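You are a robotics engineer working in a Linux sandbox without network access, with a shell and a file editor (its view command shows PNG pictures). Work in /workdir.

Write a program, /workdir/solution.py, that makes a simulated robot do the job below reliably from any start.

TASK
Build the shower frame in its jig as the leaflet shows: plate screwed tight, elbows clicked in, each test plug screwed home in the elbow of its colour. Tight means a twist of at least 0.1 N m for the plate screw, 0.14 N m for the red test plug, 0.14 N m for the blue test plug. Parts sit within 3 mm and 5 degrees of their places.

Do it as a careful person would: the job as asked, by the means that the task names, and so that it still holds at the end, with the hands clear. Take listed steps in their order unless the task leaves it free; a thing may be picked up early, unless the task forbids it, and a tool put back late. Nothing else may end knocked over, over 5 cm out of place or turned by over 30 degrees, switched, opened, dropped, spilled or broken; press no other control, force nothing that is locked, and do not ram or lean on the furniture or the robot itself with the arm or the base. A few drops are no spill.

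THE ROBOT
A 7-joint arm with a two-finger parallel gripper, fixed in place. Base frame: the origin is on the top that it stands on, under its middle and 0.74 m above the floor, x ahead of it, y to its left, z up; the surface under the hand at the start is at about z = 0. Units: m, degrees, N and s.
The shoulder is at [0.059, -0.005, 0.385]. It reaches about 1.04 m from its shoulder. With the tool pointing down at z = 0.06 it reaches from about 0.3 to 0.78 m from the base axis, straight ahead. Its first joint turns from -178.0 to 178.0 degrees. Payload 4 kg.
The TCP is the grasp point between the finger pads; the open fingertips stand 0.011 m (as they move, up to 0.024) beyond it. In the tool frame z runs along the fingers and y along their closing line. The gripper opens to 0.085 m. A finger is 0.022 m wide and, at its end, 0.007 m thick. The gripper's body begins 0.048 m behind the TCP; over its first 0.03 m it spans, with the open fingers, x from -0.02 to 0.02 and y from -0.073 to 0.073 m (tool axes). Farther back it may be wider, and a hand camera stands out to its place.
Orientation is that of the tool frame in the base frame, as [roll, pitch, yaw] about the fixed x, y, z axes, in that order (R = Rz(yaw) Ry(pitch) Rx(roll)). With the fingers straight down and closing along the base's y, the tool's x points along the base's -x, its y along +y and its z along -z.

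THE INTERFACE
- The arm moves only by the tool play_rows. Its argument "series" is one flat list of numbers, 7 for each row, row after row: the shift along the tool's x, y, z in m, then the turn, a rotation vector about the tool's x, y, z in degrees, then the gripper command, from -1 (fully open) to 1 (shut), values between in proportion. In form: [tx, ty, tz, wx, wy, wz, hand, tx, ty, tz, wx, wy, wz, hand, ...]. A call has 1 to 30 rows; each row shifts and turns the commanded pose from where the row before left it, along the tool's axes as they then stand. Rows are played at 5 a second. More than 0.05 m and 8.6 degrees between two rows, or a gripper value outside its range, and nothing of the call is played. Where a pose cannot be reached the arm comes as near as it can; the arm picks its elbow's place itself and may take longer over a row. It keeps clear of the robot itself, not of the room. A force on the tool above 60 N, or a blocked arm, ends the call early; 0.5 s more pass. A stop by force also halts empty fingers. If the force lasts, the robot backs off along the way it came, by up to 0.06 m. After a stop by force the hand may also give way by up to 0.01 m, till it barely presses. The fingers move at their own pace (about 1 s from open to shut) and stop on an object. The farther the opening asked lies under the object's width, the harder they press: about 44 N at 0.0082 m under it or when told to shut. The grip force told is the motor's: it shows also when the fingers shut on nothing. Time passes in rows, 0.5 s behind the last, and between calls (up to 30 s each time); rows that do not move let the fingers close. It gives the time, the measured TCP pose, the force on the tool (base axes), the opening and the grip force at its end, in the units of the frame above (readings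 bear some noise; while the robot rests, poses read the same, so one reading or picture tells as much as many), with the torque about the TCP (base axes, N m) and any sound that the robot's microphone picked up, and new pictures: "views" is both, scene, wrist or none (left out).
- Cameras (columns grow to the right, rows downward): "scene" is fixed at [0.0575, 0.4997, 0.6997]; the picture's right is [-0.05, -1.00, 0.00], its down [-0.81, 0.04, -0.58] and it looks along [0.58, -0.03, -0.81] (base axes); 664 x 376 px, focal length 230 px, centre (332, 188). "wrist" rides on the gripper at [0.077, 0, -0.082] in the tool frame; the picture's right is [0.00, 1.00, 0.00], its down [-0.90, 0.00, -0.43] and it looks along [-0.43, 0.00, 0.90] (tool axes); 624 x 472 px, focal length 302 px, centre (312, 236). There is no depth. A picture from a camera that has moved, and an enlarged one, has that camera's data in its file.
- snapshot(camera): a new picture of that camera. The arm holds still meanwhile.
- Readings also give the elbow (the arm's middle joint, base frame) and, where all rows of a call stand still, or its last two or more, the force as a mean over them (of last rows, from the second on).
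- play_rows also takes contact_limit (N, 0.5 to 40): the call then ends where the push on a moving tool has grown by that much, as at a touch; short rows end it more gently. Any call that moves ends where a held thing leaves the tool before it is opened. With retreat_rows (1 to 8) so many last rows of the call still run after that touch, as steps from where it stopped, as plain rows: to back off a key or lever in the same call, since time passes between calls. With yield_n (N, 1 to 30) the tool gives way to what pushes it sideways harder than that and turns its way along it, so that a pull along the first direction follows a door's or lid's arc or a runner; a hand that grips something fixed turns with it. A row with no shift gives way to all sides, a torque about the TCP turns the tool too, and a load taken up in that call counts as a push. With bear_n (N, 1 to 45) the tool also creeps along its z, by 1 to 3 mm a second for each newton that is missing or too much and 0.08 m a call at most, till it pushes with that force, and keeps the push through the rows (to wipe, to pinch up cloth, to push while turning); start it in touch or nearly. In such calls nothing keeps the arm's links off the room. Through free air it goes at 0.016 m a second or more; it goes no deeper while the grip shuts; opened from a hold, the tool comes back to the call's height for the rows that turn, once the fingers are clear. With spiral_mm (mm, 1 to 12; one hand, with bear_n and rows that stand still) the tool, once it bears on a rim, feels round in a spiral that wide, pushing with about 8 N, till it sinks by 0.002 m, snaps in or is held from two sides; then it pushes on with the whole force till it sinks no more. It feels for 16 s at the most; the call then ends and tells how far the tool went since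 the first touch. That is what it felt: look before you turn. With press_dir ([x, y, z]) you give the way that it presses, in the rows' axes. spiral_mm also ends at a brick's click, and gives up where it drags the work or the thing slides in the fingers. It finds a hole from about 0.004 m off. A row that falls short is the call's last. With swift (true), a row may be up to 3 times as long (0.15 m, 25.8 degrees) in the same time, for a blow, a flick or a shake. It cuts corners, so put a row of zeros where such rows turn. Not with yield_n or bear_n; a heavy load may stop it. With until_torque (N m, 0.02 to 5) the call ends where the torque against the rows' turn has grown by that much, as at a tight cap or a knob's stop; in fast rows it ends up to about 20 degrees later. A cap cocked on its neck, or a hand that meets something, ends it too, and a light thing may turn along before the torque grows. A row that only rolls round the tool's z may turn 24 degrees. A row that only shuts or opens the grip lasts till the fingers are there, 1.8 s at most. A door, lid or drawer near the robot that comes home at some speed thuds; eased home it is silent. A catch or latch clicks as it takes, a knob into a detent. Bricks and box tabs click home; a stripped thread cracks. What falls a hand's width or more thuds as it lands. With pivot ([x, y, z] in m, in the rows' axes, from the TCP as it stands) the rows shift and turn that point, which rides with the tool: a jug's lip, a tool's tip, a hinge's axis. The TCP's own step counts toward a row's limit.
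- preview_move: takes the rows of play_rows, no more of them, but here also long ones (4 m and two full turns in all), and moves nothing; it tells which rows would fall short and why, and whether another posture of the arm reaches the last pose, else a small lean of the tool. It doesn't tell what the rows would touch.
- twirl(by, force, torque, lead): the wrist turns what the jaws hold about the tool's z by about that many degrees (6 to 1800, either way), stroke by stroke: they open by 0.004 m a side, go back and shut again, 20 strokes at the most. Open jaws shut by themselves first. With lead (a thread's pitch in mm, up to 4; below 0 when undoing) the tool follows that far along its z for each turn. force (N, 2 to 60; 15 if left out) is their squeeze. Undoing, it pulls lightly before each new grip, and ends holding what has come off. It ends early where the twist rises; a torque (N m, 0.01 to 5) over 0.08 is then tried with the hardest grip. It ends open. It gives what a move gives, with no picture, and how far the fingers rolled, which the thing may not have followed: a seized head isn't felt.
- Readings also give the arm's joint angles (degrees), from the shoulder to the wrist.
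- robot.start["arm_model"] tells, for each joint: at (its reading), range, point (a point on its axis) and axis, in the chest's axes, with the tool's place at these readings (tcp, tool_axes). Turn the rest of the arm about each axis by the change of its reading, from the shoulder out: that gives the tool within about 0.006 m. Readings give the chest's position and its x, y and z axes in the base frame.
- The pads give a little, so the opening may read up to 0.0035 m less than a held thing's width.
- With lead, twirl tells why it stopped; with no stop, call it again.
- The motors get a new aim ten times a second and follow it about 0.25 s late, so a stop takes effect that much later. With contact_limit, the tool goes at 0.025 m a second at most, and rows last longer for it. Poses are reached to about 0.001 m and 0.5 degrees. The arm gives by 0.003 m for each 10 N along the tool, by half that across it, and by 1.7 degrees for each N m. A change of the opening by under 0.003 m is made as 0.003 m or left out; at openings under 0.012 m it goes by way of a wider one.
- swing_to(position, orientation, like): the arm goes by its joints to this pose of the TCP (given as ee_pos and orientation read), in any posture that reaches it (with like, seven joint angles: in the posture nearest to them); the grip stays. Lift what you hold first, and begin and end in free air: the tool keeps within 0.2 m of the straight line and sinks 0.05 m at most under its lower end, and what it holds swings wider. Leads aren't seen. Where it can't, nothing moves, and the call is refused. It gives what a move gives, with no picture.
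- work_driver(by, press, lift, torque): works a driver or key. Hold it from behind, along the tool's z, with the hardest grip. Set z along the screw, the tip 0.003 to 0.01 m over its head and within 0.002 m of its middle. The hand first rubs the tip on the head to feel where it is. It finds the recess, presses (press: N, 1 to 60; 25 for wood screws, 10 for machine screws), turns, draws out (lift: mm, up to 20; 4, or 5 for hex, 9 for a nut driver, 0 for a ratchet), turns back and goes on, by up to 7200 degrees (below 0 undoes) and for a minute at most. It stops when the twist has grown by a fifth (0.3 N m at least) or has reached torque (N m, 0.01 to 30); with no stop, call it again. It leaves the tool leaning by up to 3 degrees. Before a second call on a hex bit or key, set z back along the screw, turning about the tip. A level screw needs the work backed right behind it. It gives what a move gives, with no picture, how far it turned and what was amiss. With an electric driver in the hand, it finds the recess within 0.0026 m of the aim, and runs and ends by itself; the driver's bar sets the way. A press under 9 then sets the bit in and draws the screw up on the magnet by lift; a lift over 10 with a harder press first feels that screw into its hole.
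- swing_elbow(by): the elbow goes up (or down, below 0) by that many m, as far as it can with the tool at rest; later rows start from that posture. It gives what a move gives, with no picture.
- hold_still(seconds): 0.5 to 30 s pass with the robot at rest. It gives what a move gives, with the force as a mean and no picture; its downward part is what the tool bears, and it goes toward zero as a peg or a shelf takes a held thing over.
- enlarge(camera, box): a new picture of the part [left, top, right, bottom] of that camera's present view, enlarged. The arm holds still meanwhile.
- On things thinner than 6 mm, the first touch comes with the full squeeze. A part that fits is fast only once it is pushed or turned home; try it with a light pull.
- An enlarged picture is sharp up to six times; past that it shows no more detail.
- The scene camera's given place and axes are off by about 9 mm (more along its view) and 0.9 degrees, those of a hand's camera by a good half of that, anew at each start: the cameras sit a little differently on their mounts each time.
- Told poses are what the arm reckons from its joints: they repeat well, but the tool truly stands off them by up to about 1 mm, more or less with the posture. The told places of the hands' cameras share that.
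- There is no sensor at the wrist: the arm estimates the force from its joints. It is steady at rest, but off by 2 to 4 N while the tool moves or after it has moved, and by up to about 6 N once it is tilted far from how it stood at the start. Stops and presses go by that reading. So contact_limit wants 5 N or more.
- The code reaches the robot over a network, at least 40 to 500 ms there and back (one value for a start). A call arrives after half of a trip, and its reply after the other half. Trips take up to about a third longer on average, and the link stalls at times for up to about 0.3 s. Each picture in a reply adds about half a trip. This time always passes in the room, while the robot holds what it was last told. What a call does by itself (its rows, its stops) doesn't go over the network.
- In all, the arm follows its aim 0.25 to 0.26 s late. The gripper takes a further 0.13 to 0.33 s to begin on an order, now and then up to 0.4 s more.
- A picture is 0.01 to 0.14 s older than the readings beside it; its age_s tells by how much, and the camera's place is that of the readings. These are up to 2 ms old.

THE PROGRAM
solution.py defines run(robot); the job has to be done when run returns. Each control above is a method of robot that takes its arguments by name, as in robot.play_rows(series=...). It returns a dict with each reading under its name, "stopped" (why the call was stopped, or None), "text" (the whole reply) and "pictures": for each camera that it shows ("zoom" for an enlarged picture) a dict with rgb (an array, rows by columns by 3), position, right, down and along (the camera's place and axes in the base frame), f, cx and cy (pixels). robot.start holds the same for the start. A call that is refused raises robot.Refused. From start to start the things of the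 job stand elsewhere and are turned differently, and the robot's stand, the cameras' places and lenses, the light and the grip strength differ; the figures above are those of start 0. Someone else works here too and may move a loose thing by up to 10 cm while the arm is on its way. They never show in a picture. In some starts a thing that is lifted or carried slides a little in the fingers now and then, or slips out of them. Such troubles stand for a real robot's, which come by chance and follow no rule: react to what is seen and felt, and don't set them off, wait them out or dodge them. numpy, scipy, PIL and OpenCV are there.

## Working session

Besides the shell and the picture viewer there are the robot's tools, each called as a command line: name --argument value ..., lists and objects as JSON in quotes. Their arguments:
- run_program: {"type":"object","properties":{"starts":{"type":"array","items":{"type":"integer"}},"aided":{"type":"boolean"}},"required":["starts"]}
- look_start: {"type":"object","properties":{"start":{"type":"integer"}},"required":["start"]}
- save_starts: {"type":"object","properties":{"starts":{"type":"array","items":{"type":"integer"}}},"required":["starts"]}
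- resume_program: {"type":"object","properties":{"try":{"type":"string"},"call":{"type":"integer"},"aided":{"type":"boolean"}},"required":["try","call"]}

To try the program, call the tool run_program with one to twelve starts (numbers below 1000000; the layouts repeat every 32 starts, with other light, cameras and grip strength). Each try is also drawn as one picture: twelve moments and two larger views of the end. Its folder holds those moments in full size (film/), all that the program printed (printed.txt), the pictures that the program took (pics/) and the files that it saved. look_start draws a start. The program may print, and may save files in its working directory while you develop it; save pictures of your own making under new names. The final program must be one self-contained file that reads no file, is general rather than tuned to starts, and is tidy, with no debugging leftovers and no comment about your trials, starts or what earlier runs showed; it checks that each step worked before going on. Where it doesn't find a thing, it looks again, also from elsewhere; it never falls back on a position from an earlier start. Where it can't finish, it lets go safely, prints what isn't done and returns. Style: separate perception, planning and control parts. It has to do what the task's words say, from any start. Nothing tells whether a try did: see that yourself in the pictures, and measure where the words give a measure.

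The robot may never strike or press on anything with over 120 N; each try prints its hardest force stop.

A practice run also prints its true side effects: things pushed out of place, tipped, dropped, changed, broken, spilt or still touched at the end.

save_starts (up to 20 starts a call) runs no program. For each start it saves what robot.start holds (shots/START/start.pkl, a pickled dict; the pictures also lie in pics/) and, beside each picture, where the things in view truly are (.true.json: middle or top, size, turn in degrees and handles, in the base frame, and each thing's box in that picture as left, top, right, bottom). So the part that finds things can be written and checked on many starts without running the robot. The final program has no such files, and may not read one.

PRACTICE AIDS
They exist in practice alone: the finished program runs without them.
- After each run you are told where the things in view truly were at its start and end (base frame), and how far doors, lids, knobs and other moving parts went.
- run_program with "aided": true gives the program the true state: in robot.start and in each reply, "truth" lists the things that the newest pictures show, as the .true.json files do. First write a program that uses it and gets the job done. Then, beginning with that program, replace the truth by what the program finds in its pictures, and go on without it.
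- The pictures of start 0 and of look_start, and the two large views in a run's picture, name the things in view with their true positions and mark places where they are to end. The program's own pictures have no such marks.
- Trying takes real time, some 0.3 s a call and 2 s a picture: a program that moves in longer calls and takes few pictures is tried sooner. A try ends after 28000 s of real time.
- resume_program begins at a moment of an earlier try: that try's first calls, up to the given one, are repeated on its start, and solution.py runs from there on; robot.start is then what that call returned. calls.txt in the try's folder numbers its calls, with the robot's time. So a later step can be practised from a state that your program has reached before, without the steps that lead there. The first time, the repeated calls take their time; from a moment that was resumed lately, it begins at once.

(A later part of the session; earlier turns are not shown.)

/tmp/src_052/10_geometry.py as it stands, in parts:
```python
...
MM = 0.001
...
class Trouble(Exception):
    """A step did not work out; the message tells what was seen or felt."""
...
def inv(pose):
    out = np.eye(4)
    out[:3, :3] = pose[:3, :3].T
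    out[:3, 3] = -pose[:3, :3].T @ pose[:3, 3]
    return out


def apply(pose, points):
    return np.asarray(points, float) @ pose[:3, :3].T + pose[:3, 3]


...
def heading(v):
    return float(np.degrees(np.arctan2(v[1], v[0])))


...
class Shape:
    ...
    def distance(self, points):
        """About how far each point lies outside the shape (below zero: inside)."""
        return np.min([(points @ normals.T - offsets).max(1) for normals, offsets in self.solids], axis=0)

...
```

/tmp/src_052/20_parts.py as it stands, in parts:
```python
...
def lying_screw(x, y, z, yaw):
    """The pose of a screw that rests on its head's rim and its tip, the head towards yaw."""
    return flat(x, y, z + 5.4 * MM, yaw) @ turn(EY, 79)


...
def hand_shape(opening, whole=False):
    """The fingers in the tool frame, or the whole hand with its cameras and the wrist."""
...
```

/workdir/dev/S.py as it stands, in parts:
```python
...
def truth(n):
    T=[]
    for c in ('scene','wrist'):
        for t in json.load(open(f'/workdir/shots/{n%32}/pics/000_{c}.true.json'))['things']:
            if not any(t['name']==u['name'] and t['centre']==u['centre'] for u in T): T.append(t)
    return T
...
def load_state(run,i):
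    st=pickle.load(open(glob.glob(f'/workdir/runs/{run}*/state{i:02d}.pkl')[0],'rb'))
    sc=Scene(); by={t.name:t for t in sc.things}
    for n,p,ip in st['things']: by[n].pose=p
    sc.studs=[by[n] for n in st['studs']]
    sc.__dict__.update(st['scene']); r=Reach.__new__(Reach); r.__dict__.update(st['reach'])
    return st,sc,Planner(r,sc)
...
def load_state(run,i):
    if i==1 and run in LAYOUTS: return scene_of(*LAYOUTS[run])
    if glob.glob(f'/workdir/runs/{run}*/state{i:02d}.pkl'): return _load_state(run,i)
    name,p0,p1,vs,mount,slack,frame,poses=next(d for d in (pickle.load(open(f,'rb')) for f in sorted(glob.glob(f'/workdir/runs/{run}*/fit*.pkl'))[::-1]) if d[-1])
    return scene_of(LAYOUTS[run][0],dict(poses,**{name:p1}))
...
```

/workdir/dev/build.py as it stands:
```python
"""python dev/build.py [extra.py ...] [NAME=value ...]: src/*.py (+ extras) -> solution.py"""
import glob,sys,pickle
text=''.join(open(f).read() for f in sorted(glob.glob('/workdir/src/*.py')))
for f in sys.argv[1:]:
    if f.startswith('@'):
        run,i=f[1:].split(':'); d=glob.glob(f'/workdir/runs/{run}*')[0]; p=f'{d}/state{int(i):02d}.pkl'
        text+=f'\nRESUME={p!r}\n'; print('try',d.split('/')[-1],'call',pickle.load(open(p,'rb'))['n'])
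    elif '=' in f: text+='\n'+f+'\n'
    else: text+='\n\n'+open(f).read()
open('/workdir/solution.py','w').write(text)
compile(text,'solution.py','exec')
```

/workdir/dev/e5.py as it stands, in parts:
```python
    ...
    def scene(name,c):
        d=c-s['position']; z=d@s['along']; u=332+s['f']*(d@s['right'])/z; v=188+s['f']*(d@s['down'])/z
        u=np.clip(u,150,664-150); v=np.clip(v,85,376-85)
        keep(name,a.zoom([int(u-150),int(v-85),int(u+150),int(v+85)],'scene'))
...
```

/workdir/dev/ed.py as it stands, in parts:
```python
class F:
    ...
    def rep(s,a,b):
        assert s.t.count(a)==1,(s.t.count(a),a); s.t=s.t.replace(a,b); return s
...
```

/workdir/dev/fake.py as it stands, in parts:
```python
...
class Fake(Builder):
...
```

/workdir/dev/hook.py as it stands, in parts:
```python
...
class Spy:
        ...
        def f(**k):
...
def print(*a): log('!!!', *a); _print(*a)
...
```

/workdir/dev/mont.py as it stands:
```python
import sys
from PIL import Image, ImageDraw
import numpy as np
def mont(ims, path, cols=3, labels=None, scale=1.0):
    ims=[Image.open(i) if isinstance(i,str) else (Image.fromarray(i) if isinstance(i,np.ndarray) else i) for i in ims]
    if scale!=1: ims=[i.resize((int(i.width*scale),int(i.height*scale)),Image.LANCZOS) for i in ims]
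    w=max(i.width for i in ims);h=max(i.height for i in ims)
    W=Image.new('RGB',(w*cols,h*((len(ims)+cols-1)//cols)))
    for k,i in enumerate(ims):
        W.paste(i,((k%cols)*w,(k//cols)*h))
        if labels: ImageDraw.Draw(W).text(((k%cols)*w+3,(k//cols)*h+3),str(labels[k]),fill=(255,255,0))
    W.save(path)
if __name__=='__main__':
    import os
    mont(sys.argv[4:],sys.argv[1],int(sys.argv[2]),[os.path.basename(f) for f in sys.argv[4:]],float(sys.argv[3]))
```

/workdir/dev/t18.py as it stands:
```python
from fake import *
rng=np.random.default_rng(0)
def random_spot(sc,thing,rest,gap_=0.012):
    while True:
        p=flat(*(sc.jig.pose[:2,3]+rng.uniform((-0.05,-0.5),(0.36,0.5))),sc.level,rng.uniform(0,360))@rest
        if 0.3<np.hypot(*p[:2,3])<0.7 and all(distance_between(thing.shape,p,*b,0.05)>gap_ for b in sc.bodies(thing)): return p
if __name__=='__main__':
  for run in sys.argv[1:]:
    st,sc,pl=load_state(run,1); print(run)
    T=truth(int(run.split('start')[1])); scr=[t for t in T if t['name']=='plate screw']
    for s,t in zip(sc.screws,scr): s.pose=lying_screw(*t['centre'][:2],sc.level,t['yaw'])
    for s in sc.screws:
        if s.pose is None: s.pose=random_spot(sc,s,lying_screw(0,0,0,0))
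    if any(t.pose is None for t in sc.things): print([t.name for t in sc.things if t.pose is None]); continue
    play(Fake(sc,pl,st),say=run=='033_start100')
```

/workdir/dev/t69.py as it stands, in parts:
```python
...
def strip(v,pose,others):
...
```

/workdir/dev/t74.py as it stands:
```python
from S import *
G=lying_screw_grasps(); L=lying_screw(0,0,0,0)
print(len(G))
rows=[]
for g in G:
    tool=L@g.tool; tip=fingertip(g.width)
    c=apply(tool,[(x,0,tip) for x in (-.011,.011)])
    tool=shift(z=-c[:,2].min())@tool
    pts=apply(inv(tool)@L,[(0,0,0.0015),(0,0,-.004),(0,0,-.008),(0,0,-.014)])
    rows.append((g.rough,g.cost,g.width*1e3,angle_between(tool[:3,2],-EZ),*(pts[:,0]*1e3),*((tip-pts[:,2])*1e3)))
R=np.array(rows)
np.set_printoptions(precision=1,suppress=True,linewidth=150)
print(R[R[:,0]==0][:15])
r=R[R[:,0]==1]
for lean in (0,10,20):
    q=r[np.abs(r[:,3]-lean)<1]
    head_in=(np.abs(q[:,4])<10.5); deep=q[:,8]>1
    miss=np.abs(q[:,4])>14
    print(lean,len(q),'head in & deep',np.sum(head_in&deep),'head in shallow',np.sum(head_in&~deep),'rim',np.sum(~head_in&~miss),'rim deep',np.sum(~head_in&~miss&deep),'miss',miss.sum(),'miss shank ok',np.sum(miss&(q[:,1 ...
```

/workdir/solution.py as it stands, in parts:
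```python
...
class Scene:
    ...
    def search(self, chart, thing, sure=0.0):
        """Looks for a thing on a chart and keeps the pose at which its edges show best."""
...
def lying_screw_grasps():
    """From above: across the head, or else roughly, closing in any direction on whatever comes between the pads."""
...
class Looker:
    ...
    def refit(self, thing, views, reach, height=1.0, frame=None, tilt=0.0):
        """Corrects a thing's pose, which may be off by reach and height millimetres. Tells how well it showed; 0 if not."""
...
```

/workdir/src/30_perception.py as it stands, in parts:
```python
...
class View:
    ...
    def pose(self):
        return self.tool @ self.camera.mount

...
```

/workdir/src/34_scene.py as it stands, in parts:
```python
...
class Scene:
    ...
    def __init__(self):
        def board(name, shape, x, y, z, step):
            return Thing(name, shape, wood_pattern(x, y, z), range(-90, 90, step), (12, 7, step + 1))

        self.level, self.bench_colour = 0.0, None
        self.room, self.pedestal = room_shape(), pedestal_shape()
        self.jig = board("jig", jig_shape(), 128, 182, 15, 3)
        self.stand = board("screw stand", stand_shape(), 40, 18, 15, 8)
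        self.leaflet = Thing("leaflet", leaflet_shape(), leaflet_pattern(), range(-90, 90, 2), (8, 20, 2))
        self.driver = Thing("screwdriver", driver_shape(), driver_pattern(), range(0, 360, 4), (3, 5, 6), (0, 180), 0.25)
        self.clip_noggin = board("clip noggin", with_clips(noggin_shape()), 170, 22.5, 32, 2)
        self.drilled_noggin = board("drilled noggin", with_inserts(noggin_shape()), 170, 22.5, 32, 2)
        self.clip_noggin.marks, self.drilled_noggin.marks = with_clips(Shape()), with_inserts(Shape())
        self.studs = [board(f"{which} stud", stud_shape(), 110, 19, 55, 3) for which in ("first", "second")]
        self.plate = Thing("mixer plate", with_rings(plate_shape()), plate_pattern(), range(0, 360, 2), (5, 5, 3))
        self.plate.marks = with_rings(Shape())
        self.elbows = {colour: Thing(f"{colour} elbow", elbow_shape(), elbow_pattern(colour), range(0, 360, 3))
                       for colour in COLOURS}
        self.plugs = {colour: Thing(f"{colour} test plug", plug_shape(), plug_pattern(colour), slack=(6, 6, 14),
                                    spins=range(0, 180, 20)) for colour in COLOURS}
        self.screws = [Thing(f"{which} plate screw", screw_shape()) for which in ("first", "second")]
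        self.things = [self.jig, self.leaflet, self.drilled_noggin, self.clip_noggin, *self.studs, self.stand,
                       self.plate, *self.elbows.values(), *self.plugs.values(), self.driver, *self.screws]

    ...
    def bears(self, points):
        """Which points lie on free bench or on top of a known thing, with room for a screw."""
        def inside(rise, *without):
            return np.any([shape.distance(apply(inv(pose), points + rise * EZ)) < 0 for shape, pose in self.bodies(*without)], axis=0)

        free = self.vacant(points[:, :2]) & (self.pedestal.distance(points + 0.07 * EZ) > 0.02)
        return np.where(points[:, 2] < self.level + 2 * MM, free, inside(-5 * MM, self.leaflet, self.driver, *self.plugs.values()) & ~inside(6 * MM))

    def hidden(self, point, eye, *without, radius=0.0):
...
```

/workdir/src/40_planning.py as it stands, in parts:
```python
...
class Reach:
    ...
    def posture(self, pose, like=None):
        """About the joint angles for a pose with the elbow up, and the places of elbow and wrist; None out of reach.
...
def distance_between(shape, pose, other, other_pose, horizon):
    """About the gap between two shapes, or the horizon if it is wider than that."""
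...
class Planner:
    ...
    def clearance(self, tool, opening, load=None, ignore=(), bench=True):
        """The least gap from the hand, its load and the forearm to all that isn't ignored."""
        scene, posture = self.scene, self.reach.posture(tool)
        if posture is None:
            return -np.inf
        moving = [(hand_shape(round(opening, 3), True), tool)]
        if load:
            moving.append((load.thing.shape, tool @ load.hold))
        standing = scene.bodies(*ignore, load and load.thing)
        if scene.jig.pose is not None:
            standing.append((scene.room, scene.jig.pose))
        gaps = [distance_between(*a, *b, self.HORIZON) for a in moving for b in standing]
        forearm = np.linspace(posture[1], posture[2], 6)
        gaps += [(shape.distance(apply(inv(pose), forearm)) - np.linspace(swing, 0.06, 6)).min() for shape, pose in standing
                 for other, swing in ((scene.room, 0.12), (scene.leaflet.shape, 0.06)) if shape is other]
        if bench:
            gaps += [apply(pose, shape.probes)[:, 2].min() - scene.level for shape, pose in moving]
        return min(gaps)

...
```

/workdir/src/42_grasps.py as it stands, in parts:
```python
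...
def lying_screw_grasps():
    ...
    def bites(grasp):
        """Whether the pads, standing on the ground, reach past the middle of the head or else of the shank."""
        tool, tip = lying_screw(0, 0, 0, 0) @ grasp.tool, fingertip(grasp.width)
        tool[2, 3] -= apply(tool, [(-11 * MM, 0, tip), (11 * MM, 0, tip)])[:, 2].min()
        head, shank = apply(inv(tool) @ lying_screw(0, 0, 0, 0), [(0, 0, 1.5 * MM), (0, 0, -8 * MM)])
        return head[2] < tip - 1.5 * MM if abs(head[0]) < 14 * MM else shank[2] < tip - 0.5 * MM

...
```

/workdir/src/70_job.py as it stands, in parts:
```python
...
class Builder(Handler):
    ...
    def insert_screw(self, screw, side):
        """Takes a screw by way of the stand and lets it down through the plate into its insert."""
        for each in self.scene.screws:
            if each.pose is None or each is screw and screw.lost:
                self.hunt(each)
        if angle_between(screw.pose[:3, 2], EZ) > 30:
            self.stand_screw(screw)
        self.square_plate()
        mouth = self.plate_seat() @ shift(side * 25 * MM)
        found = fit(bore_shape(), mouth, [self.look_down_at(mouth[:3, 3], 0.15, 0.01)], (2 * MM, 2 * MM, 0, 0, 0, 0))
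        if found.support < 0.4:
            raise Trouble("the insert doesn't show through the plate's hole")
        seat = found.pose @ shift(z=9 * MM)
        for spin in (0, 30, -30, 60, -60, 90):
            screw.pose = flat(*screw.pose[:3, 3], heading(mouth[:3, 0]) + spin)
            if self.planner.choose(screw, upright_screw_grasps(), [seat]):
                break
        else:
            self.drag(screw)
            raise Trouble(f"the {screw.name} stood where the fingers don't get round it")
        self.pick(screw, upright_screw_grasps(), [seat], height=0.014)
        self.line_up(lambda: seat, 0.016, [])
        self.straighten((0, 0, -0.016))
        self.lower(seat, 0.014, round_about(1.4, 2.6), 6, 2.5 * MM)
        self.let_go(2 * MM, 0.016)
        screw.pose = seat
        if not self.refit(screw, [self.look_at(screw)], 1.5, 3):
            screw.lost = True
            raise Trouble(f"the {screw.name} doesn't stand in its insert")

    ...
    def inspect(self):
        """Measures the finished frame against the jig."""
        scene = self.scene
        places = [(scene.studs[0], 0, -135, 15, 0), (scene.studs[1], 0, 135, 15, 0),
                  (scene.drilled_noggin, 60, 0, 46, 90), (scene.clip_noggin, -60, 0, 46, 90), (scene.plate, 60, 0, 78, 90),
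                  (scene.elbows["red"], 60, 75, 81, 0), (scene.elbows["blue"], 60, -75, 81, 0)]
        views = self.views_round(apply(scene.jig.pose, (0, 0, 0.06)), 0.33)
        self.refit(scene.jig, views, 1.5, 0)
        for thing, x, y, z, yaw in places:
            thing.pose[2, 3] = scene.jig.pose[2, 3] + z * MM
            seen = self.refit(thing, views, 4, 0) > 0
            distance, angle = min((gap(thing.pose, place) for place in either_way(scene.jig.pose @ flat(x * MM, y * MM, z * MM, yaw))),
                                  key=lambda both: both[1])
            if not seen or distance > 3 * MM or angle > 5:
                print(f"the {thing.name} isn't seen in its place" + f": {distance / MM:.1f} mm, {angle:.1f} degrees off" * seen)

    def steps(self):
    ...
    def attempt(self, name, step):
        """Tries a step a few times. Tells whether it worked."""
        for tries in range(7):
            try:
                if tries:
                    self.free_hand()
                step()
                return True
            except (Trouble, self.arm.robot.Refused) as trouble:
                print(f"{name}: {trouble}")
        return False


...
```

```bash
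cd /workdir && f(){ grep -nE "^!!!|^ found|^ truth  ?(plate )?scr|weigh (first|second) plate" runs/057_start$1/log.txt | sed 's/ *\]/]/g; s/\[ */[/g; s/  */ /g; s/plate screw/scr/g; s/ in its insert//; s/middle.*//' | grep -v "^[0-9]*: truth" | cut -c1-120; }; echo 200; f 200 | tail -22; echo 197; f 197 | tail -26
```

```text
200
234: found (547.5 -96.8 6.4 y9.40 t78.8) 
250: found (448.9 34.7 6.3 y118.17 t78.4) 
271: fit57 weigh first scr s0.77 n183 d[-0.11 -0.03 -0.17][0.21 -0.32 0.]
299: fit62 weigh first scr s0.56 n199 d[0.18 0.09 0.16][-0.76 -0.71 0.01]
302:!!! first scr: the first scr has left the fingers
368: found (504.7 -178.8 5.6 y71.34 t78.5) 
395: fit71 weigh first scr s0.58 n204 d[0.55 -0.88 -0.24][0.78 -0.01 -0.1]
402:!!! first scr: the first scr has left the fingers
457: found (477.2 136.6 6.3 y84.79 t78.4) 
480: fit76 weigh first scr s0.61 n200 d[0.4 -0.26 -0.46][0.79 -0.05 -0.03]
486:!!! DROP first scr [0.42 0.06 0.24]
489:!!! first scr: the first scr has left the fingers
563: found (506.2 189.2 5.6 y169.46 t79.6) 
585:!!! DROP first scr [0.51 0.18 0.11]
588:!!! first scr: the first scr has left the fingers
623: found (514.2 229.6 5.5 y-93.32 t79.9) 
643:!!! first scr: the fingers met something on their way down to the first scr
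666: fit89 weigh first scr s0.74 n187 d[0.48 0.5 -0.02][-0.22 -0.36 -0.01]
671:!!! first scr: the first scr has left the fingers
688: found (525.1 455.7 5.6 y13.86 t79.7) 
697:!!! first scr: found no way to take the first scr
705:!!! <run_path>.Trouble: GAVE UP first scr
197
450: fit100 weigh second scr s0.53 n197 d[0.3 -0.24 -0.05][0.08 -0.54 -0.03]
457: fit101 weigh second scr s0.64 n196 d[0.18 0.04 -0.11][0.18 -0.12 0.]
480: fit108 weigh second scr s0.74 n178 d[0.17 -0.09 -0.07][-0.09 0.58 0.]
483:!!! DROP second scr [0.42 0.11 0.16]
486:!!! second scr: the second scr has left the fingers
530: found (420.2 174.4 19.4 y179.99 t179.8) 
577: found (435.8 160.6 5.6 y-126.19 t79.0) 
594:!!! second scr: the second scr has left the fingers
612: found (428.9 172.0 5.6 y174.30 t79.3) 
632:!!! second scr: the second scr has left the fingers
648: found (429.5 165.0 5.1 y-157.53 t79.4) 
666:!!! second scr: the fingers closed to 0 mm on the second scr
683: found (428.3 164.6 5.4 y-179.14 t78.8) 
701:!!! second scr: the fingers closed to 0 mm on the second scr
718: found (430.2 160.8 5.6 y-158.95 t79.0) 
765: found (430.2 160.8 5.5 y-158.86 t79.5) 
809: fit145 weigh second scr s0.57 n195 d[0.33 0.33 -0.24][-0.14 -0.63 0.04]
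812:!!! DROP second scr [0.54 -0.25 0.19]
815:!!! second scr: the second scr has left the fingers
846: found (590.7 -313.7 5.5 y106.19 t76.7) 
869: fit152 weigh second scr s0.50 n202 d[-0.65 -1.44 -0.3][3.8 0.51 -0.1]
876: fit153 weigh second scr s0.64 n202 d[0.28 -0.06 -0.22][0.25 0.43 -0.01]
899: fit160 weigh second scr s0.75 n186 d[-0.17 0.12 -0.08][-0.27 0.1 0.]
902:!!! DROP second scr [0.45 0.09 0.16]
905:!!! second scr: the second scr has left the fingers
913:!!! <run_path>.Trouble: GAVE UP second scr
```

```bash
cd /workdir && grep -B7 -A1 "touched something" runs/057_start198/log.txt | sed 's/ *\]/]/g; s/\[ */[/g; s/  */ /g; s/plate screw/scr/g; s/ T\[[^]]*\]//' | cut -c1-230; sed -n '/def leaflet_shape/,/^$/p' src/20_parts.py; sed -n '/def follow/,/def move/p;/def swing/,/^$/p' src/50_control.py
```

```text
 #396 swing_to 0 {'like': [-10, 12, 0, 134, -121, -25, 40]} t966.5 [398.8, -176.2, 265.2] [-160.5, -22.3, -101.4] F[2.4, 2.4, 2.5] w21.1 g0 q[-11, 12, -1, 134, -120, -25, 39] ez0.80
 #397 swing_to 0 {'like': [14, 65, 0, 80, -121, -62, 40]} t970.0 [629.3, -103.8, 108.6] [180.0, -50.1, -83.9] F[0.8, 2.9, 4.5] w21.1 g0 q[13, 65, 0, 81, -120, -62, 40] ez0.57
 #398 play_rows 6 t972.0 [628.9, -103.5, 47.2] [179.9, -49.9, -83.9] F[1.2, 3.7, 4.0] w21.1 g0 q[14, 72, 0, 78, -119, -60, 36] ez0.52
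 fit83 refit first scr s0.68 n307 (630.4 -117.6 5.1 y96.11 t78.9) d[0.21 0.04 -0.14][0.27 -0. -0.05]
 #400 play_rows 4 t974.1 [628.9, -103.5, 47.2] [179.9, -49.9, -84.4] F[1.7, 3.7, 2.2] w21.1 g0 q[14, 72, 0, 77, -119, -60, 36] ez0.52
 #401 play_rows 6 {'contact_limit': 9} t976.2 [629.2, -104.0, 27.4] [179.9, -49.9, -84.4] F[1.3, 2.3, 3.8] w21.1 g0 q[14, 74, 0, 76, -119, -60, 35] ez0.50 the wrist leant on something, up to 14 N
 #402 play_rows 3 t977.6 [628.8, -104.1, 46.7] [179.9, -49.9, -84.4] F[1.2, 2.4, 2.4] w21.1 g0 q[13, 72, 0, 77, -119, -60, 36] ez0.52
!!! first scr in its insert: the arm touched something and has backed off
 #403 play_rows 1 t978.9 [628.8, -104.1, 46.5] [179.9, -49.9, -84.4] F[1.4, 2.4, 2.4] w25.9 g0 q[13, 72, 0, 77, -119, -60, 36] ez0.52
--
 #816 swing_to 0 {'like': [10, 64, 0, 74, -133, -64, 47]} t1964.9 [629.6, -101.1, 110.5] [-179.8, -42.0, -93.2] F[1.4, 3.4, 1.4] w20.9 g0 q[9, 64, -2, 74, -131, -65, 46] ez0.57
 #817 play_rows 6 t1966.9 [629.4, -100.9, 48.5] [-179.8, -42.0, -93.1] F[2.0, 4.0, 3.3] w20.9 g0 q[9, 70, -2, 72, -130, -61, 42] ez0.53
 fit145 refit second scr s0.63 n279 (629.2 -112.4 4.9 y85.80 t79.0) d[0.46 -0.41 -0.39][0.38 0. -0.07]
 #819 play_rows 4 t1969.1 [629.2, -100.7, 47.6] [-179.8, -42.0, -93.6] F[1.8, 2.7, 2.8] w20.9 g0 q[9, 71, -2, 71, -130, -62, 42] ez0.52
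 #820 play_rows 6 {'contact_limit': 9} t1971.1 [630.4, -101.2, 28.6] [-179.8, -42.0, -93.6] F[0.9, 3.5, 2.8] w20.4 g0 q[9, 73, -2, 70, -130, -61, 42] ez0.51
 #821 play_rows 7 {'contact_limit': 6} t1973.3 [630.5, -100.6, 25.3] [-179.9, -42.2, -93.6] F[-0.5, 3.6, 7.4] w20.9 g1 q[9, 73, -2, 70, -130, -61, 41] ez0.51 the wrist leant on something, up to 4 N
 #822 play_rows 3 t1974.7 [630.1, -101.5, 25.5] [-179.9, -42.0, -93.5] F[1.0, 4.4, 2.3] w20.9 g0 q[9, 73, -2, 70, -129, -61, 41] ez0.51
!!! second scr in its insert: the arm touched something and has backed off
 #823 play_rows 1 t1976.1 [630.3, -101.6, 25.7] [-179.8, -42.0, -93.6] F[0.9, 4.5, 2.4] w25.7 g0 q[9, 73, -2, 70, -129, -61, 41] ez0.51
def leaflet_shape():
    """The leaflet leans back along +x from its foot at the origin."""
    shape = Shape(8).loop([(0, -210, 1), (0, 210, 1), (190, 210, 265), (190, -210, 265)])
    return shape.prism([(0, 0), (195, 0), (195, 267), (188, 267), (0, 3)], 1, -210, 210, edges=False)

    def follow(self, poses, rest=0, wary=True, **options):
        """Plays a row for each pose and then still rows. Tells whether the arm got through."""
        poses = list(poses)
        poses += (poses[-1:] or [self.aim]) * rest
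        for first in range(0, len(poses), 30):
            series, chain = [], [self.aim]
            for pose in poses[first:first + 30]:
                step = inv(self.aim) @ pose
                along, about = step[:3, 3].round(4), np.degrees(rotvec(step)).round(2)
                self.aim = self.aim @ twist([*along, *np.radians(about)])
                series += [*along, *about, self.order]
                chain.append(self.aim)
            self._note(self.robot.play_rows(series=[float(v) for v in series], **options))
            if wary and "leant on" in self.reply["text"]:
                self.aim = nearest_on(chain, self.pose)
                passed = np.argmin([np.dot(gap(pose, self.aim), (1, MM)) for pose in chain])
                self.follow(paced([self.aim, *chain[passed::-1]], 0.03), wary=False)
                raise Trouble("the arm touched something and has backed off")
            distance, angle = gap(self.aim, self.pose)
            if self.stopped or distance > 8 * MM or angle > 3:
                self.aim = self.pose if "measured one" in (self.stopped or "") else nearest_on(chain, self.pose)
                return False
        return True

    def move(self, goal, step=0.04, rest=0, **options):
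    def swing(self, goal, joints):
        """Goes to a pose by the joints, into the posture nearest to the given one. Tells whether it got there."""
        angles = Rotation.from_matrix(goal[:3, :3]).as_euler("xyz", degrees=True)
        self.call("swing_to", position=goal[:3, 3].tolist(), orientation=angles.tolist(), like=joints.tolist())
        if self.stopped or gap(goal, self.pose)[0] > 8 * MM:
            return False
        self.aim = goal
        return True
```

```bash
cd /workdir && sed -n '577,701p' runs/057_start197/log.txt | grep -E "found|contact_limit|!!!|w[0-9]\.[0-9] |w1[0-9]\.[0-9] g[1-9]|truth" | sed 's/ *\]/]/g; s/\[ */[/g; s/  */ /g; s/plate screw/scr/g; s/ T\[[^]]*\]//; s/ q\[.*//; s/play_rows//; s/contact_limit/cl/;s/mixer plate [^;]*;//' | cut -c1-150; sed -n '718,765p' runs/057_start197/log.txt | grep -vE "^  #" | cut -c1-150; cd dev; cat > t75.py <<'EOF'
from S import *
st,sc,pl=load_state('057_start198',6)
print(sc.leaflet.pose[:3,3],heading(sc.leaflet.pose[:3,0]))
for p,o in (([629.2,-104.0,27.4],[179.9,-49.9,-84.4]),([630.5,-100.6,25.3],[-179.9,-42.2,-93.6])):
    T=np.eye(4); T[:3,:3]=Rotation.from_euler('xyz',o,degrees=True).as_matrix(); T[:3,3]=np.array(p)*MM
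    q,e,w=pl.reach.posture(T); print(q,w, 'wrist to leaflet',sc.leaflet.shape.distance(apply(inv(sc.leaflet.pose),np.linspace(e,w,6))), distance_between(hand_shape(0.021,True),T,sc.leaflet.shape,sc.leaflet.pose,0.1))
EOF
OMP_NUM_THREADS=1 python t75.py
```

```text
 found (435.8 160.6 5.6 y-126.19 t79.0) middle [439.39 165.46 4.46]
 #518  6 {'cl': 9} t1056.0 [443.7, 164.4, 29.1] [-179.8, 10.2, -5.9] F[1.0, -0.8, -1.5] w28.7 g0
 #519  7 {'cl': 6} t1057.9 [443.0, 164.3, 25.1] [-179.8, 10.1, -5.9] F[0.6, -0.6, 0.6] w28.7 g1
 #520  1 t1059.4 [444.4, 164.9, 28.0] [-179.8, 10.1, -5.9] F[-0.5, -3.7, 5.7] w9.2 g53
 #521  5 t1060.2 [443.5, 164.9, 29.1] [-179.8, 10.2, -5.9] F[0.2, 2.3, 0.0] w0.0 g42
 #522  7 t1062.5 [443.1, 165.0, 152.5] [-179.8, 10.1, -5.9] F[1.3, 1.1, -1.5] w0.0 g43
!!! second scr in its insert: the second scr has left the fingers
 truth  scr [0.435, 0.171, 0.004] 81.0 t79; scr [0.356, 0.191, 0.081] 75.0 t0;
 found (428.9 172.0 5.6 y174.30 t79.3) middle [434.88 171.33 4.42]
 #550  6 {'cl': 9} t1160.4 [444.3, 173.8, 29.5] [179.7, 9.8, 8.8] F[-1.0, -1.0, -0.9] w19.5 g0
 #551  7 {'cl': 6} t1162.2 [444.2, 173.7, 25.7] [179.7, 9.8, 8.8] F[-1.2, 1.2, 1.3] w19.5 g0
 #552  1 t1163.8 [444.3, 173.7, 25.9] [179.7, 9.7, 8.8] F[0.1, -1.8, 0.3] w4.0 g49
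 #553  5 t1164.7 [444.9, 173.8, 34.9] [179.7, 9.7, 8.8] F[0.5, -1.3, -3.5] w0.0 g42
 #554  8 t1167.3 [445.0, 174.0, 210.6] [179.7, 9.7, 8.8] F[1.8, 0.1, 0.3] w0.0 g43
!!! second scr in its insert: the second scr has left the fingers
 truth  scr [0.435, 0.167, 0.004] 103.0 t79; scr [0.356, 0.191, 0.081] 75.0 t0;
 found (429.5 165.0 5.1 y-157.53 t79.4) middle [435.02 167.42 4.01]
 #580  6 {'cl': 9} t1259.6 [444.8, 165.4, 29.3] [-179.5, 9.8, -7.2] F[2.1, 0.4, -2.1] w24.1 g0
 #581  7 {'cl': 6} t1261.4 [444.9, 165.6, 25.5] [-179.5, 9.8, -7.2] F[-0.9, -0.7, -0.1] w24.1 g0
 #582  1 t1263.4 [446.4, 165.9, 28.4] [-179.9, 9.8, -7.3] F[0.8, -1.4, 0.2] w0.0 g42
!!! second scr in its insert: the fingers closed to 0 mm on the second scr
 truth  scr [0.434, 0.165, 0.004] 56.0 t79; scr [0.356, 0.191, 0.081] 75.0 t0;
 found (428.3 164.6 5.4 y-179.14 t78.8) middle [434.34 164.69 4.16]
 #609  6 {'cl': 9} t1360.2 [445.9, 168.6, 29.8] [180.0, 10.1, 16.4] F[0.7, -0.6, -1.3] w20.1 g0
 #610  7 {'cl': 6} t1362.2 [446.3, 169.0, 25.7] [180.0, 10.1, 16.4] F[0.4, 0.1, 0.0] w20.1 g0
 #611  1 t1363.8 [447.6, 169.4, 27.8] [180.0, 10.0, 16.4] F[1.4, 1.0, 3.6] w0.0 g43
!!! second scr in its insert: the fingers closed to 0 mm on the second scr
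 found (430.2 160.8 5.6 y-158.95 t79.0) middle [435.8  163.06   4.47]
 fit132 refit screw stand s0.78 n199 (480.4 40.0 -0.6 y90.02 t0.0) d[ 0.1   0.19 -0.09][0.   0.   0.04]
 round screw stand s0.74 n262
 round red test plug s0.47 n287
 fit135 refit second plate screw s0.43 n567 (430.2 160.8 5.3 y-157.32 t79.0) d[ 0.38  0.01 -0.09][-1.6  -0.    0.31]
 hunt second plate screw (468.9 150.4 5.3 y-157.32 t79.0)
  screw hunt26 [ 0.47  0.15 -0.  ]
   ->
  specks h0 v3 [(430, 163), (523, 46), (505, 67), (571, -23), (430, 34)]
  specks hunt27 [0.47 0.15]
  specks h15 v3 [(481, 64), (481, 22), (478, 1), (406, 235), (406, 97)]
  specks h78 v3 [(355, 142), (340, 256), (337, 79), (382, 319), (274, 319)]
  screw hunt28 [ 0.43  0.16 -0.  ]
   -> (430.2 160.8 5.4 y-158.65 t79.0)
  confirm hunt29 [0.43 0.16 0.01]
   => 0.82 (430.2 160.8 5.5 y-158.86 t79.5) mixer plate [0.356, 0.166, 0.088] -90.0 t0; plate screw [0.436, 0.163, 0.004] -33.0 t79; plate screw [0.35
  truth mixer plate [0.356, 0.166, 0.088] -90.0 t0; plate screw [0.436, 0.163, 0.004] -33.0 t79; plate screw [0.356, 0.191, 0.081] 75.0 t0;
 found (430.2 160.8 5.5 y-158.86 t79.5) middle [435.78 162.99   4.37]
[0.53 0.31 0.  ] 1.2796545572284568
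[  13.55   74.25    0.     75.73 -118.75  -59.74   35.08] [0.61 0.13 0.23] wrist to leaflet [0.36 0.3  0.24 0.19 0.13 0.07] 0.00460465176503088
[  10.4    73.34    0.     69.56 -131.41  -60.4    42.22] [0.64 0.11 0.25] wrist to leaflet [0.36 0.3  0.24 0.18 0.12 0.06] 0.0032283277212273058
```

```bash
cd /workdir && sed -n '718,745p' runs/057_start197/log.txt | grep -A9 "fit135" | sed 's/ *\]/]/g; s/\[ */[/g; s/  */ /g; s/plate screw/scr/g; s/ T\[[^]]*\]//; s/ q\[.*//; s/play_rows//; s/contact_limit/cl/' | cut -c1-200; cd dev; cat > _e.py <<'EOF'
from ed import F
with F('src/42_grasps.py') as f:
    f.rep("return head[2] < tip - 1.5 * MM if abs(head[0]) < 14 * MM else shank[2] < tip - 0.5 * MM","return head[2] < tip - 2 * MM if abs(head[0]) < 10 * MM else shank[2] < tip - 2 * MM")
with F('src/40_planning.py') as f:
    f.rep('''        gaps += [(shape.distance(apply(inv(pose), forearm)) - np.linspace(swing, 0.06, 6)).min() for shape, pose in standing
                 for other, swing in ((scene.room, 0.12), (scene.leaflet.shape, 0.06)) if shape is other]''','''        gaps += [(shape.distance(apply(inv(pose), forearm)) - np.linspace(*girth, 6)).min() for shape, pose in standing
                 for other, girth in ((scene.room, (0.12, 0.06)), (scene.leaflet.shape, (0.06, 0.085))) if shape is other]''')
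with F('src/70_job.py') as f:
    f.rep("for tries in range(7):","for tries in range(12):")
EOF
python _e.py; OMP_NUM_THREADS=1 python t74.py | (head -1)
```

```text
 fit135 refit second scr s0.43 n567 (430.2 160.8 5.3 y-157.32 t79.0) d[0.38 0.01 -0.09][-1.6 -0. 0.31]
 #638  1 t1413.3 [463.2, 154.5, 89.2] [-180.0, 0.2, 143.5] F[0.7, -0.8, -1.2] w0.0 g40
 #639  3 t1414.5 [462.9, 154.8, 108.4] [-180.0, 0.2, 143.5] F[1.4, 0.7, -2.0] w0.0 g40
 #640 swing_to 0 {'like': [23, 41, 0, 113, 0, 25, 67]} t1418.1 [438.3, 162.4, 108.5] [179.9, -0.1, 89.9] F[2.0, 0.9, 0.4] w0.0 g40
 #641  6 t1419.9 [438.5, 162.6, 62.0] [179.9, -0.1, 89.9] F[0.5, -1.1, -0.3] w0.0 g40
 #642  21 {'cl': 6} t1423.5 [438.9, 163.4, 40.2] [-179.8, -0.2, 89.9] F[0.9, 1.1, 0.0] w0.0 g40
 #643  16 {'bear_n': 8, 'press_dir': [-0.0, -1.2246467991473532e-16, 1.0]} t1427.3 [475.5, 153.8, 24.1] [-179.8, -0.1, 89.9] F[-3.1, 3.6, 8.6] w0.0 g40
 #644  6 t1429.0 [476.4, 152.4, 55.9] [-179.8, -0.1, 89.9] F[1.4, 0.9, -0.7] w0.0 g40
 hunt second scr (468.9 150.4 5.3 y-157.32 t79.0)
 #645  1 t1431.5 [476.8, 152.6, 56.0] [-179.8, -0.1, 89.9] F[1.4, 0.8, -0.9] w84.8 g0
804
```

```bash
cd /workdir/dev; cat > t76.py <<'EOF'
# all steps on all layouts with perfect perception, screws at random yaws
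from t18 import *
runs=sorted({int(k[9:])%32:k for k in LAYOUTS}.items())
part=int(sys.argv[1]); rng=np.random.default_rng(part)
for n,run in runs[part::2]:
    st,sc,pl=load_state(run,1)
    if any(t.pose is None for t in sc.things if t not in sc.screws): print(n,run,'missing'); continue
    for s,p in zip(sc.screws,st['specks'] if 'specks' in st else []): pass
    try: scr=[t for t in truth(n) if t['name']=='plate screw']
    except Exception: scr=[]
    for s,t in zip(sc.screws,scr): s.pose=lying_screw(*t['centre'][:2],sc.level,rng.uniform(0,360))
    for s in sc.screws:
        if s.pose is None: s.pose=random_spot(sc,s,lying_screw(0,0,0,0))
    b=Fake(sc,pl,st); b.arm.swings=0; S.fit=nofit; out=[]; t0=time.process_time()
    b.clamp_plate=lambda s: None
    for i,(name,step) in enumerate(b.steps()):
        if 1<=i<=17:
            b.notes=[]
            try: step()
            except Exception as e: out.append(f'FAIL{i} {e!r}'); break
            finally: out+= [f'{i}:{x[:24]}' for x in b.notes if 'JUMP' in x or 'drag' in x or 'hunt' in x]
    print(n,len(scr),' '.join(out)[:200],f'cpu{time.process_time()-t0:.0f}',flush=True)
EOF
export OMP_NUM_THREADS=1; (timeout 570 python t76.py 0 > /tmp/o1 2>&1 &  timeout 570 python t76.py 1 > /tmp/o2 2>&1; wait); cat /tmp/o1 /tmp/o2 | tr '\n' '|'
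```

```text
0 2  cpu40|2 2  cpu37|4 1  cpu62|6 2  cpu61|8 2  cpu65|10 0  cpu43|12 1  cpu42|14 2  cpu45|16 1  cpu63|18 2  cpu48|20 2  cpu46|1 2  cpu44|3 1  cpu41|5 1  cpu45|7 1  cpu39|9 2  cpu53|11 0  cpu42|13 2  cpu40|15 2  cpu39|17 0  cpu45|19 2  cpu38|21 0  cpu38|23 0  cpu72|
```

```bash
cd /workdir && python dev/build.py && wc solution.py && (python -m pyflakes solution.py 2>&1 | head) ; python - <<'EOF'
import ast,re,collections
src=open('/workdir/solution.py').read(); t=ast.parse(src)
words=collections.Counter(re.findall(r'[A-Za-z_]\w*',src))
for n in ast.walk(t):
    if isinstance(n,(ast.FunctionDef,ast.ClassDef)) and words[n.name]<2: print('unused def',n.name)
    if isinstance(n,(ast.Import,ast.ImportFrom)):
        for a in n.names:
            if words[(a.asname or a.name).split('.')[0]]<2: print('unused import',a.name)
    if isinstance(n,ast.Name) and isinstance(n.ctx,ast.Store) and words[n.id]<2 and n.id!='_': print('unused name',n.id,n.lineno)
    if isinstance(n,ast.arg) and words[n.arg]<2: print('unused arg',n.arg)
print('longest',sorted(len(l) for l in src.splitlines())[-8:])
for i,l in enumerate(src.splitlines(),1):
    if re.search(r'open\(|pickle|truth|print\(|debug|TODO|trial|run \d|start \d',l): print(i,l.strip()[:140])
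EOF
sed -n 1,40p solution.py; grep -n "#" solution.py | grep -v "====\|----" | cut -c1-150
```

```text
  2718  17519 144474 solution.py
python3.13: No module named pyflakes
longest [131, 131, 132, 133, 134, 135, 138, 149]
2664 print(f"the {thing.name} isn't seen in its place" + f": {distance / MM:.1f} mm, {angle:.1f} degrees off" * seen)
2708 print(f"{name}: {trouble}")
2718 print("not done: " + "; ".join(name for name, _ in steps) if steps else "the shower frame is built")
import collections
import contextlib
import functools
import itertools
import re

import cv2
import numpy as np
from scipy import ndimage
from scipy.optimize import least_squares
from scipy.spatial import ConvexHull
from scipy.spatial.transform import Rotation

MM = 0.001
EX, EY, EZ = np.eye(3)


class Trouble(Exception):
    """A step did not work out; the message tells what was seen or felt."""


class NoWay(Trouble):
    """The planner found no free way to a pose, or no room for a grasp."""


# =============================================================================
# Geometry: poses are 4 x 4 matrices, lengths in metres, angles in degrees
# =============================================================================

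def shift(x=0.0, y=0.0, z=0.0):
    pose = np.eye(4)
    pose[:3, 3] = x, y, z
    return pose


def turn(axis, degrees):
    pose = np.eye(4)
    pose[:3, :3] = cv2.Rodrigues(np.asarray(axis, float) * np.radians(degrees))[0]
    return pose

27:# Geometry: poses are 4 x 4 matrices, lengths in metres, angles in degrees
248:# The kit: shapes in millimetres, each standing on z = 0, and where they belong
253:LEDGES = (0, 15 * MM, 78 * MM)  # heights of the bench, the jig's board and the frame's top
410:# A pattern is a list of (colour, height, weight, points): where a colour shows from above, or must not.
461:# Perception: pictures of the hand's camera, and shapes fitted to their edges
713:# Finding things: colour patterns on charts of the bench, confirmed by their edges
826:# Finding a thing that has tumbled: the room that its colours fill in all views
1168:# Planning: what the arm can reach, what the hand would hit, and ways between poses
1735:# Control: the arm, the fingers and the hand's camera
1845:# Skills: looking, finding, picking up and putting down
2314:# The job, in the leaflet's order
```

```bash
cd /workdir && cat dev/build.py; head -c 900 dev/good_052.py; cd dev; cat > _e.py <<'EOF'
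from ed import F
with F('src/34_scene.py') as f:
    f.rep('''        return np.where(points[:, 2] < self.level + 2 * MM, free, inside(-5 * MM, self.leaflet, self.driver, *self.plugs.values()) & ~inside(6 * MM))
''','''        on_top = inside(-5 * MM, self.leaflet, self.driver, *self.plugs.values()) & ~inside(6 * MM)
        return np.where(points[:, 2] < self.level + 2 * MM, free, on_top)
''')
EOF
python _e.py; cd ..; head -c 600 src/10_geometry.py; ls src
```

```text
"""python dev/build.py [extra.py ...] [NAME=value ...]: src/*.py (+ extras) -> solution.py"""
import glob,sys,pickle
text=''.join(open(f).read() for f in sorted(glob.glob('/workdir/src/*.py')))
for f in sys.argv[1:]:
    if f.startswith('@'):
        run,i=f[1:].split(':'); d=glob.glob(f'/workdir/runs/{run}*')[0]; p=f'{d}/state{int(i):02d}.pkl'
        text+=f'\nRESUME={p!r}\n'; print('try',d.split('/')[-1],'call',pickle.load(open(p,'rb'))['n'])
    elif '=' in f: text+='\n'+f+'\n'
    else: text+='\n\n'+open(f).read()
open('/workdir/solution.py','w').write(text)
compile(text,'solution.py','exec')
import collections
import contextlib
import functools
import itertools
import re

import cv2
import numpy as np
from scipy import ndimage
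from scipy.optimize import least_squares
from scipy.spatial import ConvexHull
from scipy.spatial.transform import Rotation

MM = 0.001
EX, EY, EZ = np.eye(3)


class Trouble(Exception):
    """A step did not work out; the message tells what was seen or felt."""


class NoWay(Trouble):
    """The planner found no free way to a pose, or no room for a grasp."""


# =============================================================================
# Geometry: poses are 4 x 4 matrices, lengths in metres, angles in degrees
# =============================================================================

def shift(x=0.0, y=0.0, z=0.0):
    pose = np.eye(4)
    pose[:3, 3] = x, y, z
    return pose


def turn(axis, degrees):
    pose = np.eye(4)
    pose[:3, :3] = cimport collections
import contextlib
import functools
import itertools
import re

import cv2
import numpy as np
from scipy import ndimage
from scipy.optimize import least_squares
from scipy.spatial import ConvexHull
from scipy.spatial.transform import Rotation

MM = 0.001
EX, EY, EZ = np.eye(3)


class Trouble(Exception):
    """A step did not work out; the message tells what was seen or felt."""


class NoWay(Trouble):
    """The planner found no free way to a pose, or no room for a grasp."""


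# =============================================================================
# Geometry: poses a10_geometry.py
20_parts.py
22_patterns.py
30_perception.py
32_finding.py
33_tumbled.py
34_scene.py
40_planning.py
42_grasps.py
50_control.py
60_skills.py
70_job.py
```

```bash
cd /workdir/dev; cat > _e.py <<'EOF'
from ed import F
with F('src/10_geometry.py') as f:
    f.t='''"""Builds the shower frame in its jig: studs, noggins, mixer plate, plate screws, elbows and test plugs.

Perception fits the edges of the kit's shapes to pictures of the hand's camera, planning finds grasps and free
ways among the things seen, and control plays them. Each step checks its result and is begun anew if it fails.
"""
'''+f.t
with F('src/70_job.py') as f:
    f.rep('''        self.refit(scene.jig, views, 1.5, 0)
        for thing, x, y, z, yaw in places:''','''        self.refit(scene.jig, views, 1.5, 0)
        faults = []
        for thing, x, y, z, yaw in places:''')
    f.rep('''            if not seen or distance > 3 * MM or angle > 5:
                print(f"the {thing.name} isn't seen in its place" + f": {distance / MM:.1f} mm, {angle:.1f} degrees off" * seen)
''','''            if not seen:
                faults.append(f"the {thing.name} doesn't show in its place")
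            elif distance > 3 * MM or angle > 5:
                faults.append(f"the {thing.name} is {distance / MM:.1f} mm and {angle:.1f} degrees off its place")
        if faults:
            raise Trouble("; ".join(faults))
''')
    f.rep('''            except (Trouble, self.arm.robot.Refused) as trouble:
''','''            except Exception as trouble:  # also a refused call, or a fit that breaks down on a poor picture
''')
EOF
python _e.py; cd ..; python dev/build.py; python -c "
import importlib.util as u; s=u.spec_from_file_location('s','/workdir/solution.py'); m=u.module_from_spec(s); s.loader.exec_module(m); print(m.run, len(m.lying_screw_grasps()))"; tail -32 solution.py; cp solution.py dev/cand_058.py
```

```text
<function run at 0x7fea1c8182c0> 804
        arm = self.arm
        if self.load:
            self.put_aside()
        elif arm.pose[2, 3] < 0.17:
            arm.grip(min(FULL_OPENING, max(arm.opening + 5 * MM, 15 * MM)))
            arm.move(shift(*0.04 * way_out(arm.aim)) @ arm.aim, 0.01)

    def withdraw(self):
        self.free_hand()
        self.open_hand()
        self.travel(self.reach.polar(0.36, self.reach.azimuth(self.arm.aim[:3, 3]), 0.33))

    def attempt(self, name, step):
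        """Tries a step a few times. Tells whether it worked."""
        for tries in range(12):
            try:
                if tries:
                    self.free_hand()
                step()
                return True
            except Exception as trouble:  # also a refused call, or a fit that breaks down on a poor picture
                print(f"{name}: {trouble}")
        return False


def run(robot):
    builder = Builder(robot)
    steps = builder.steps()
    while steps and builder.attempt(*steps[0]):
        steps.pop(0)
    builder.attempt("hand clear", builder.withdraw)
    print("not done: " + "; ".join(name for name, _ in steps) if steps else "the shower frame is built")
```

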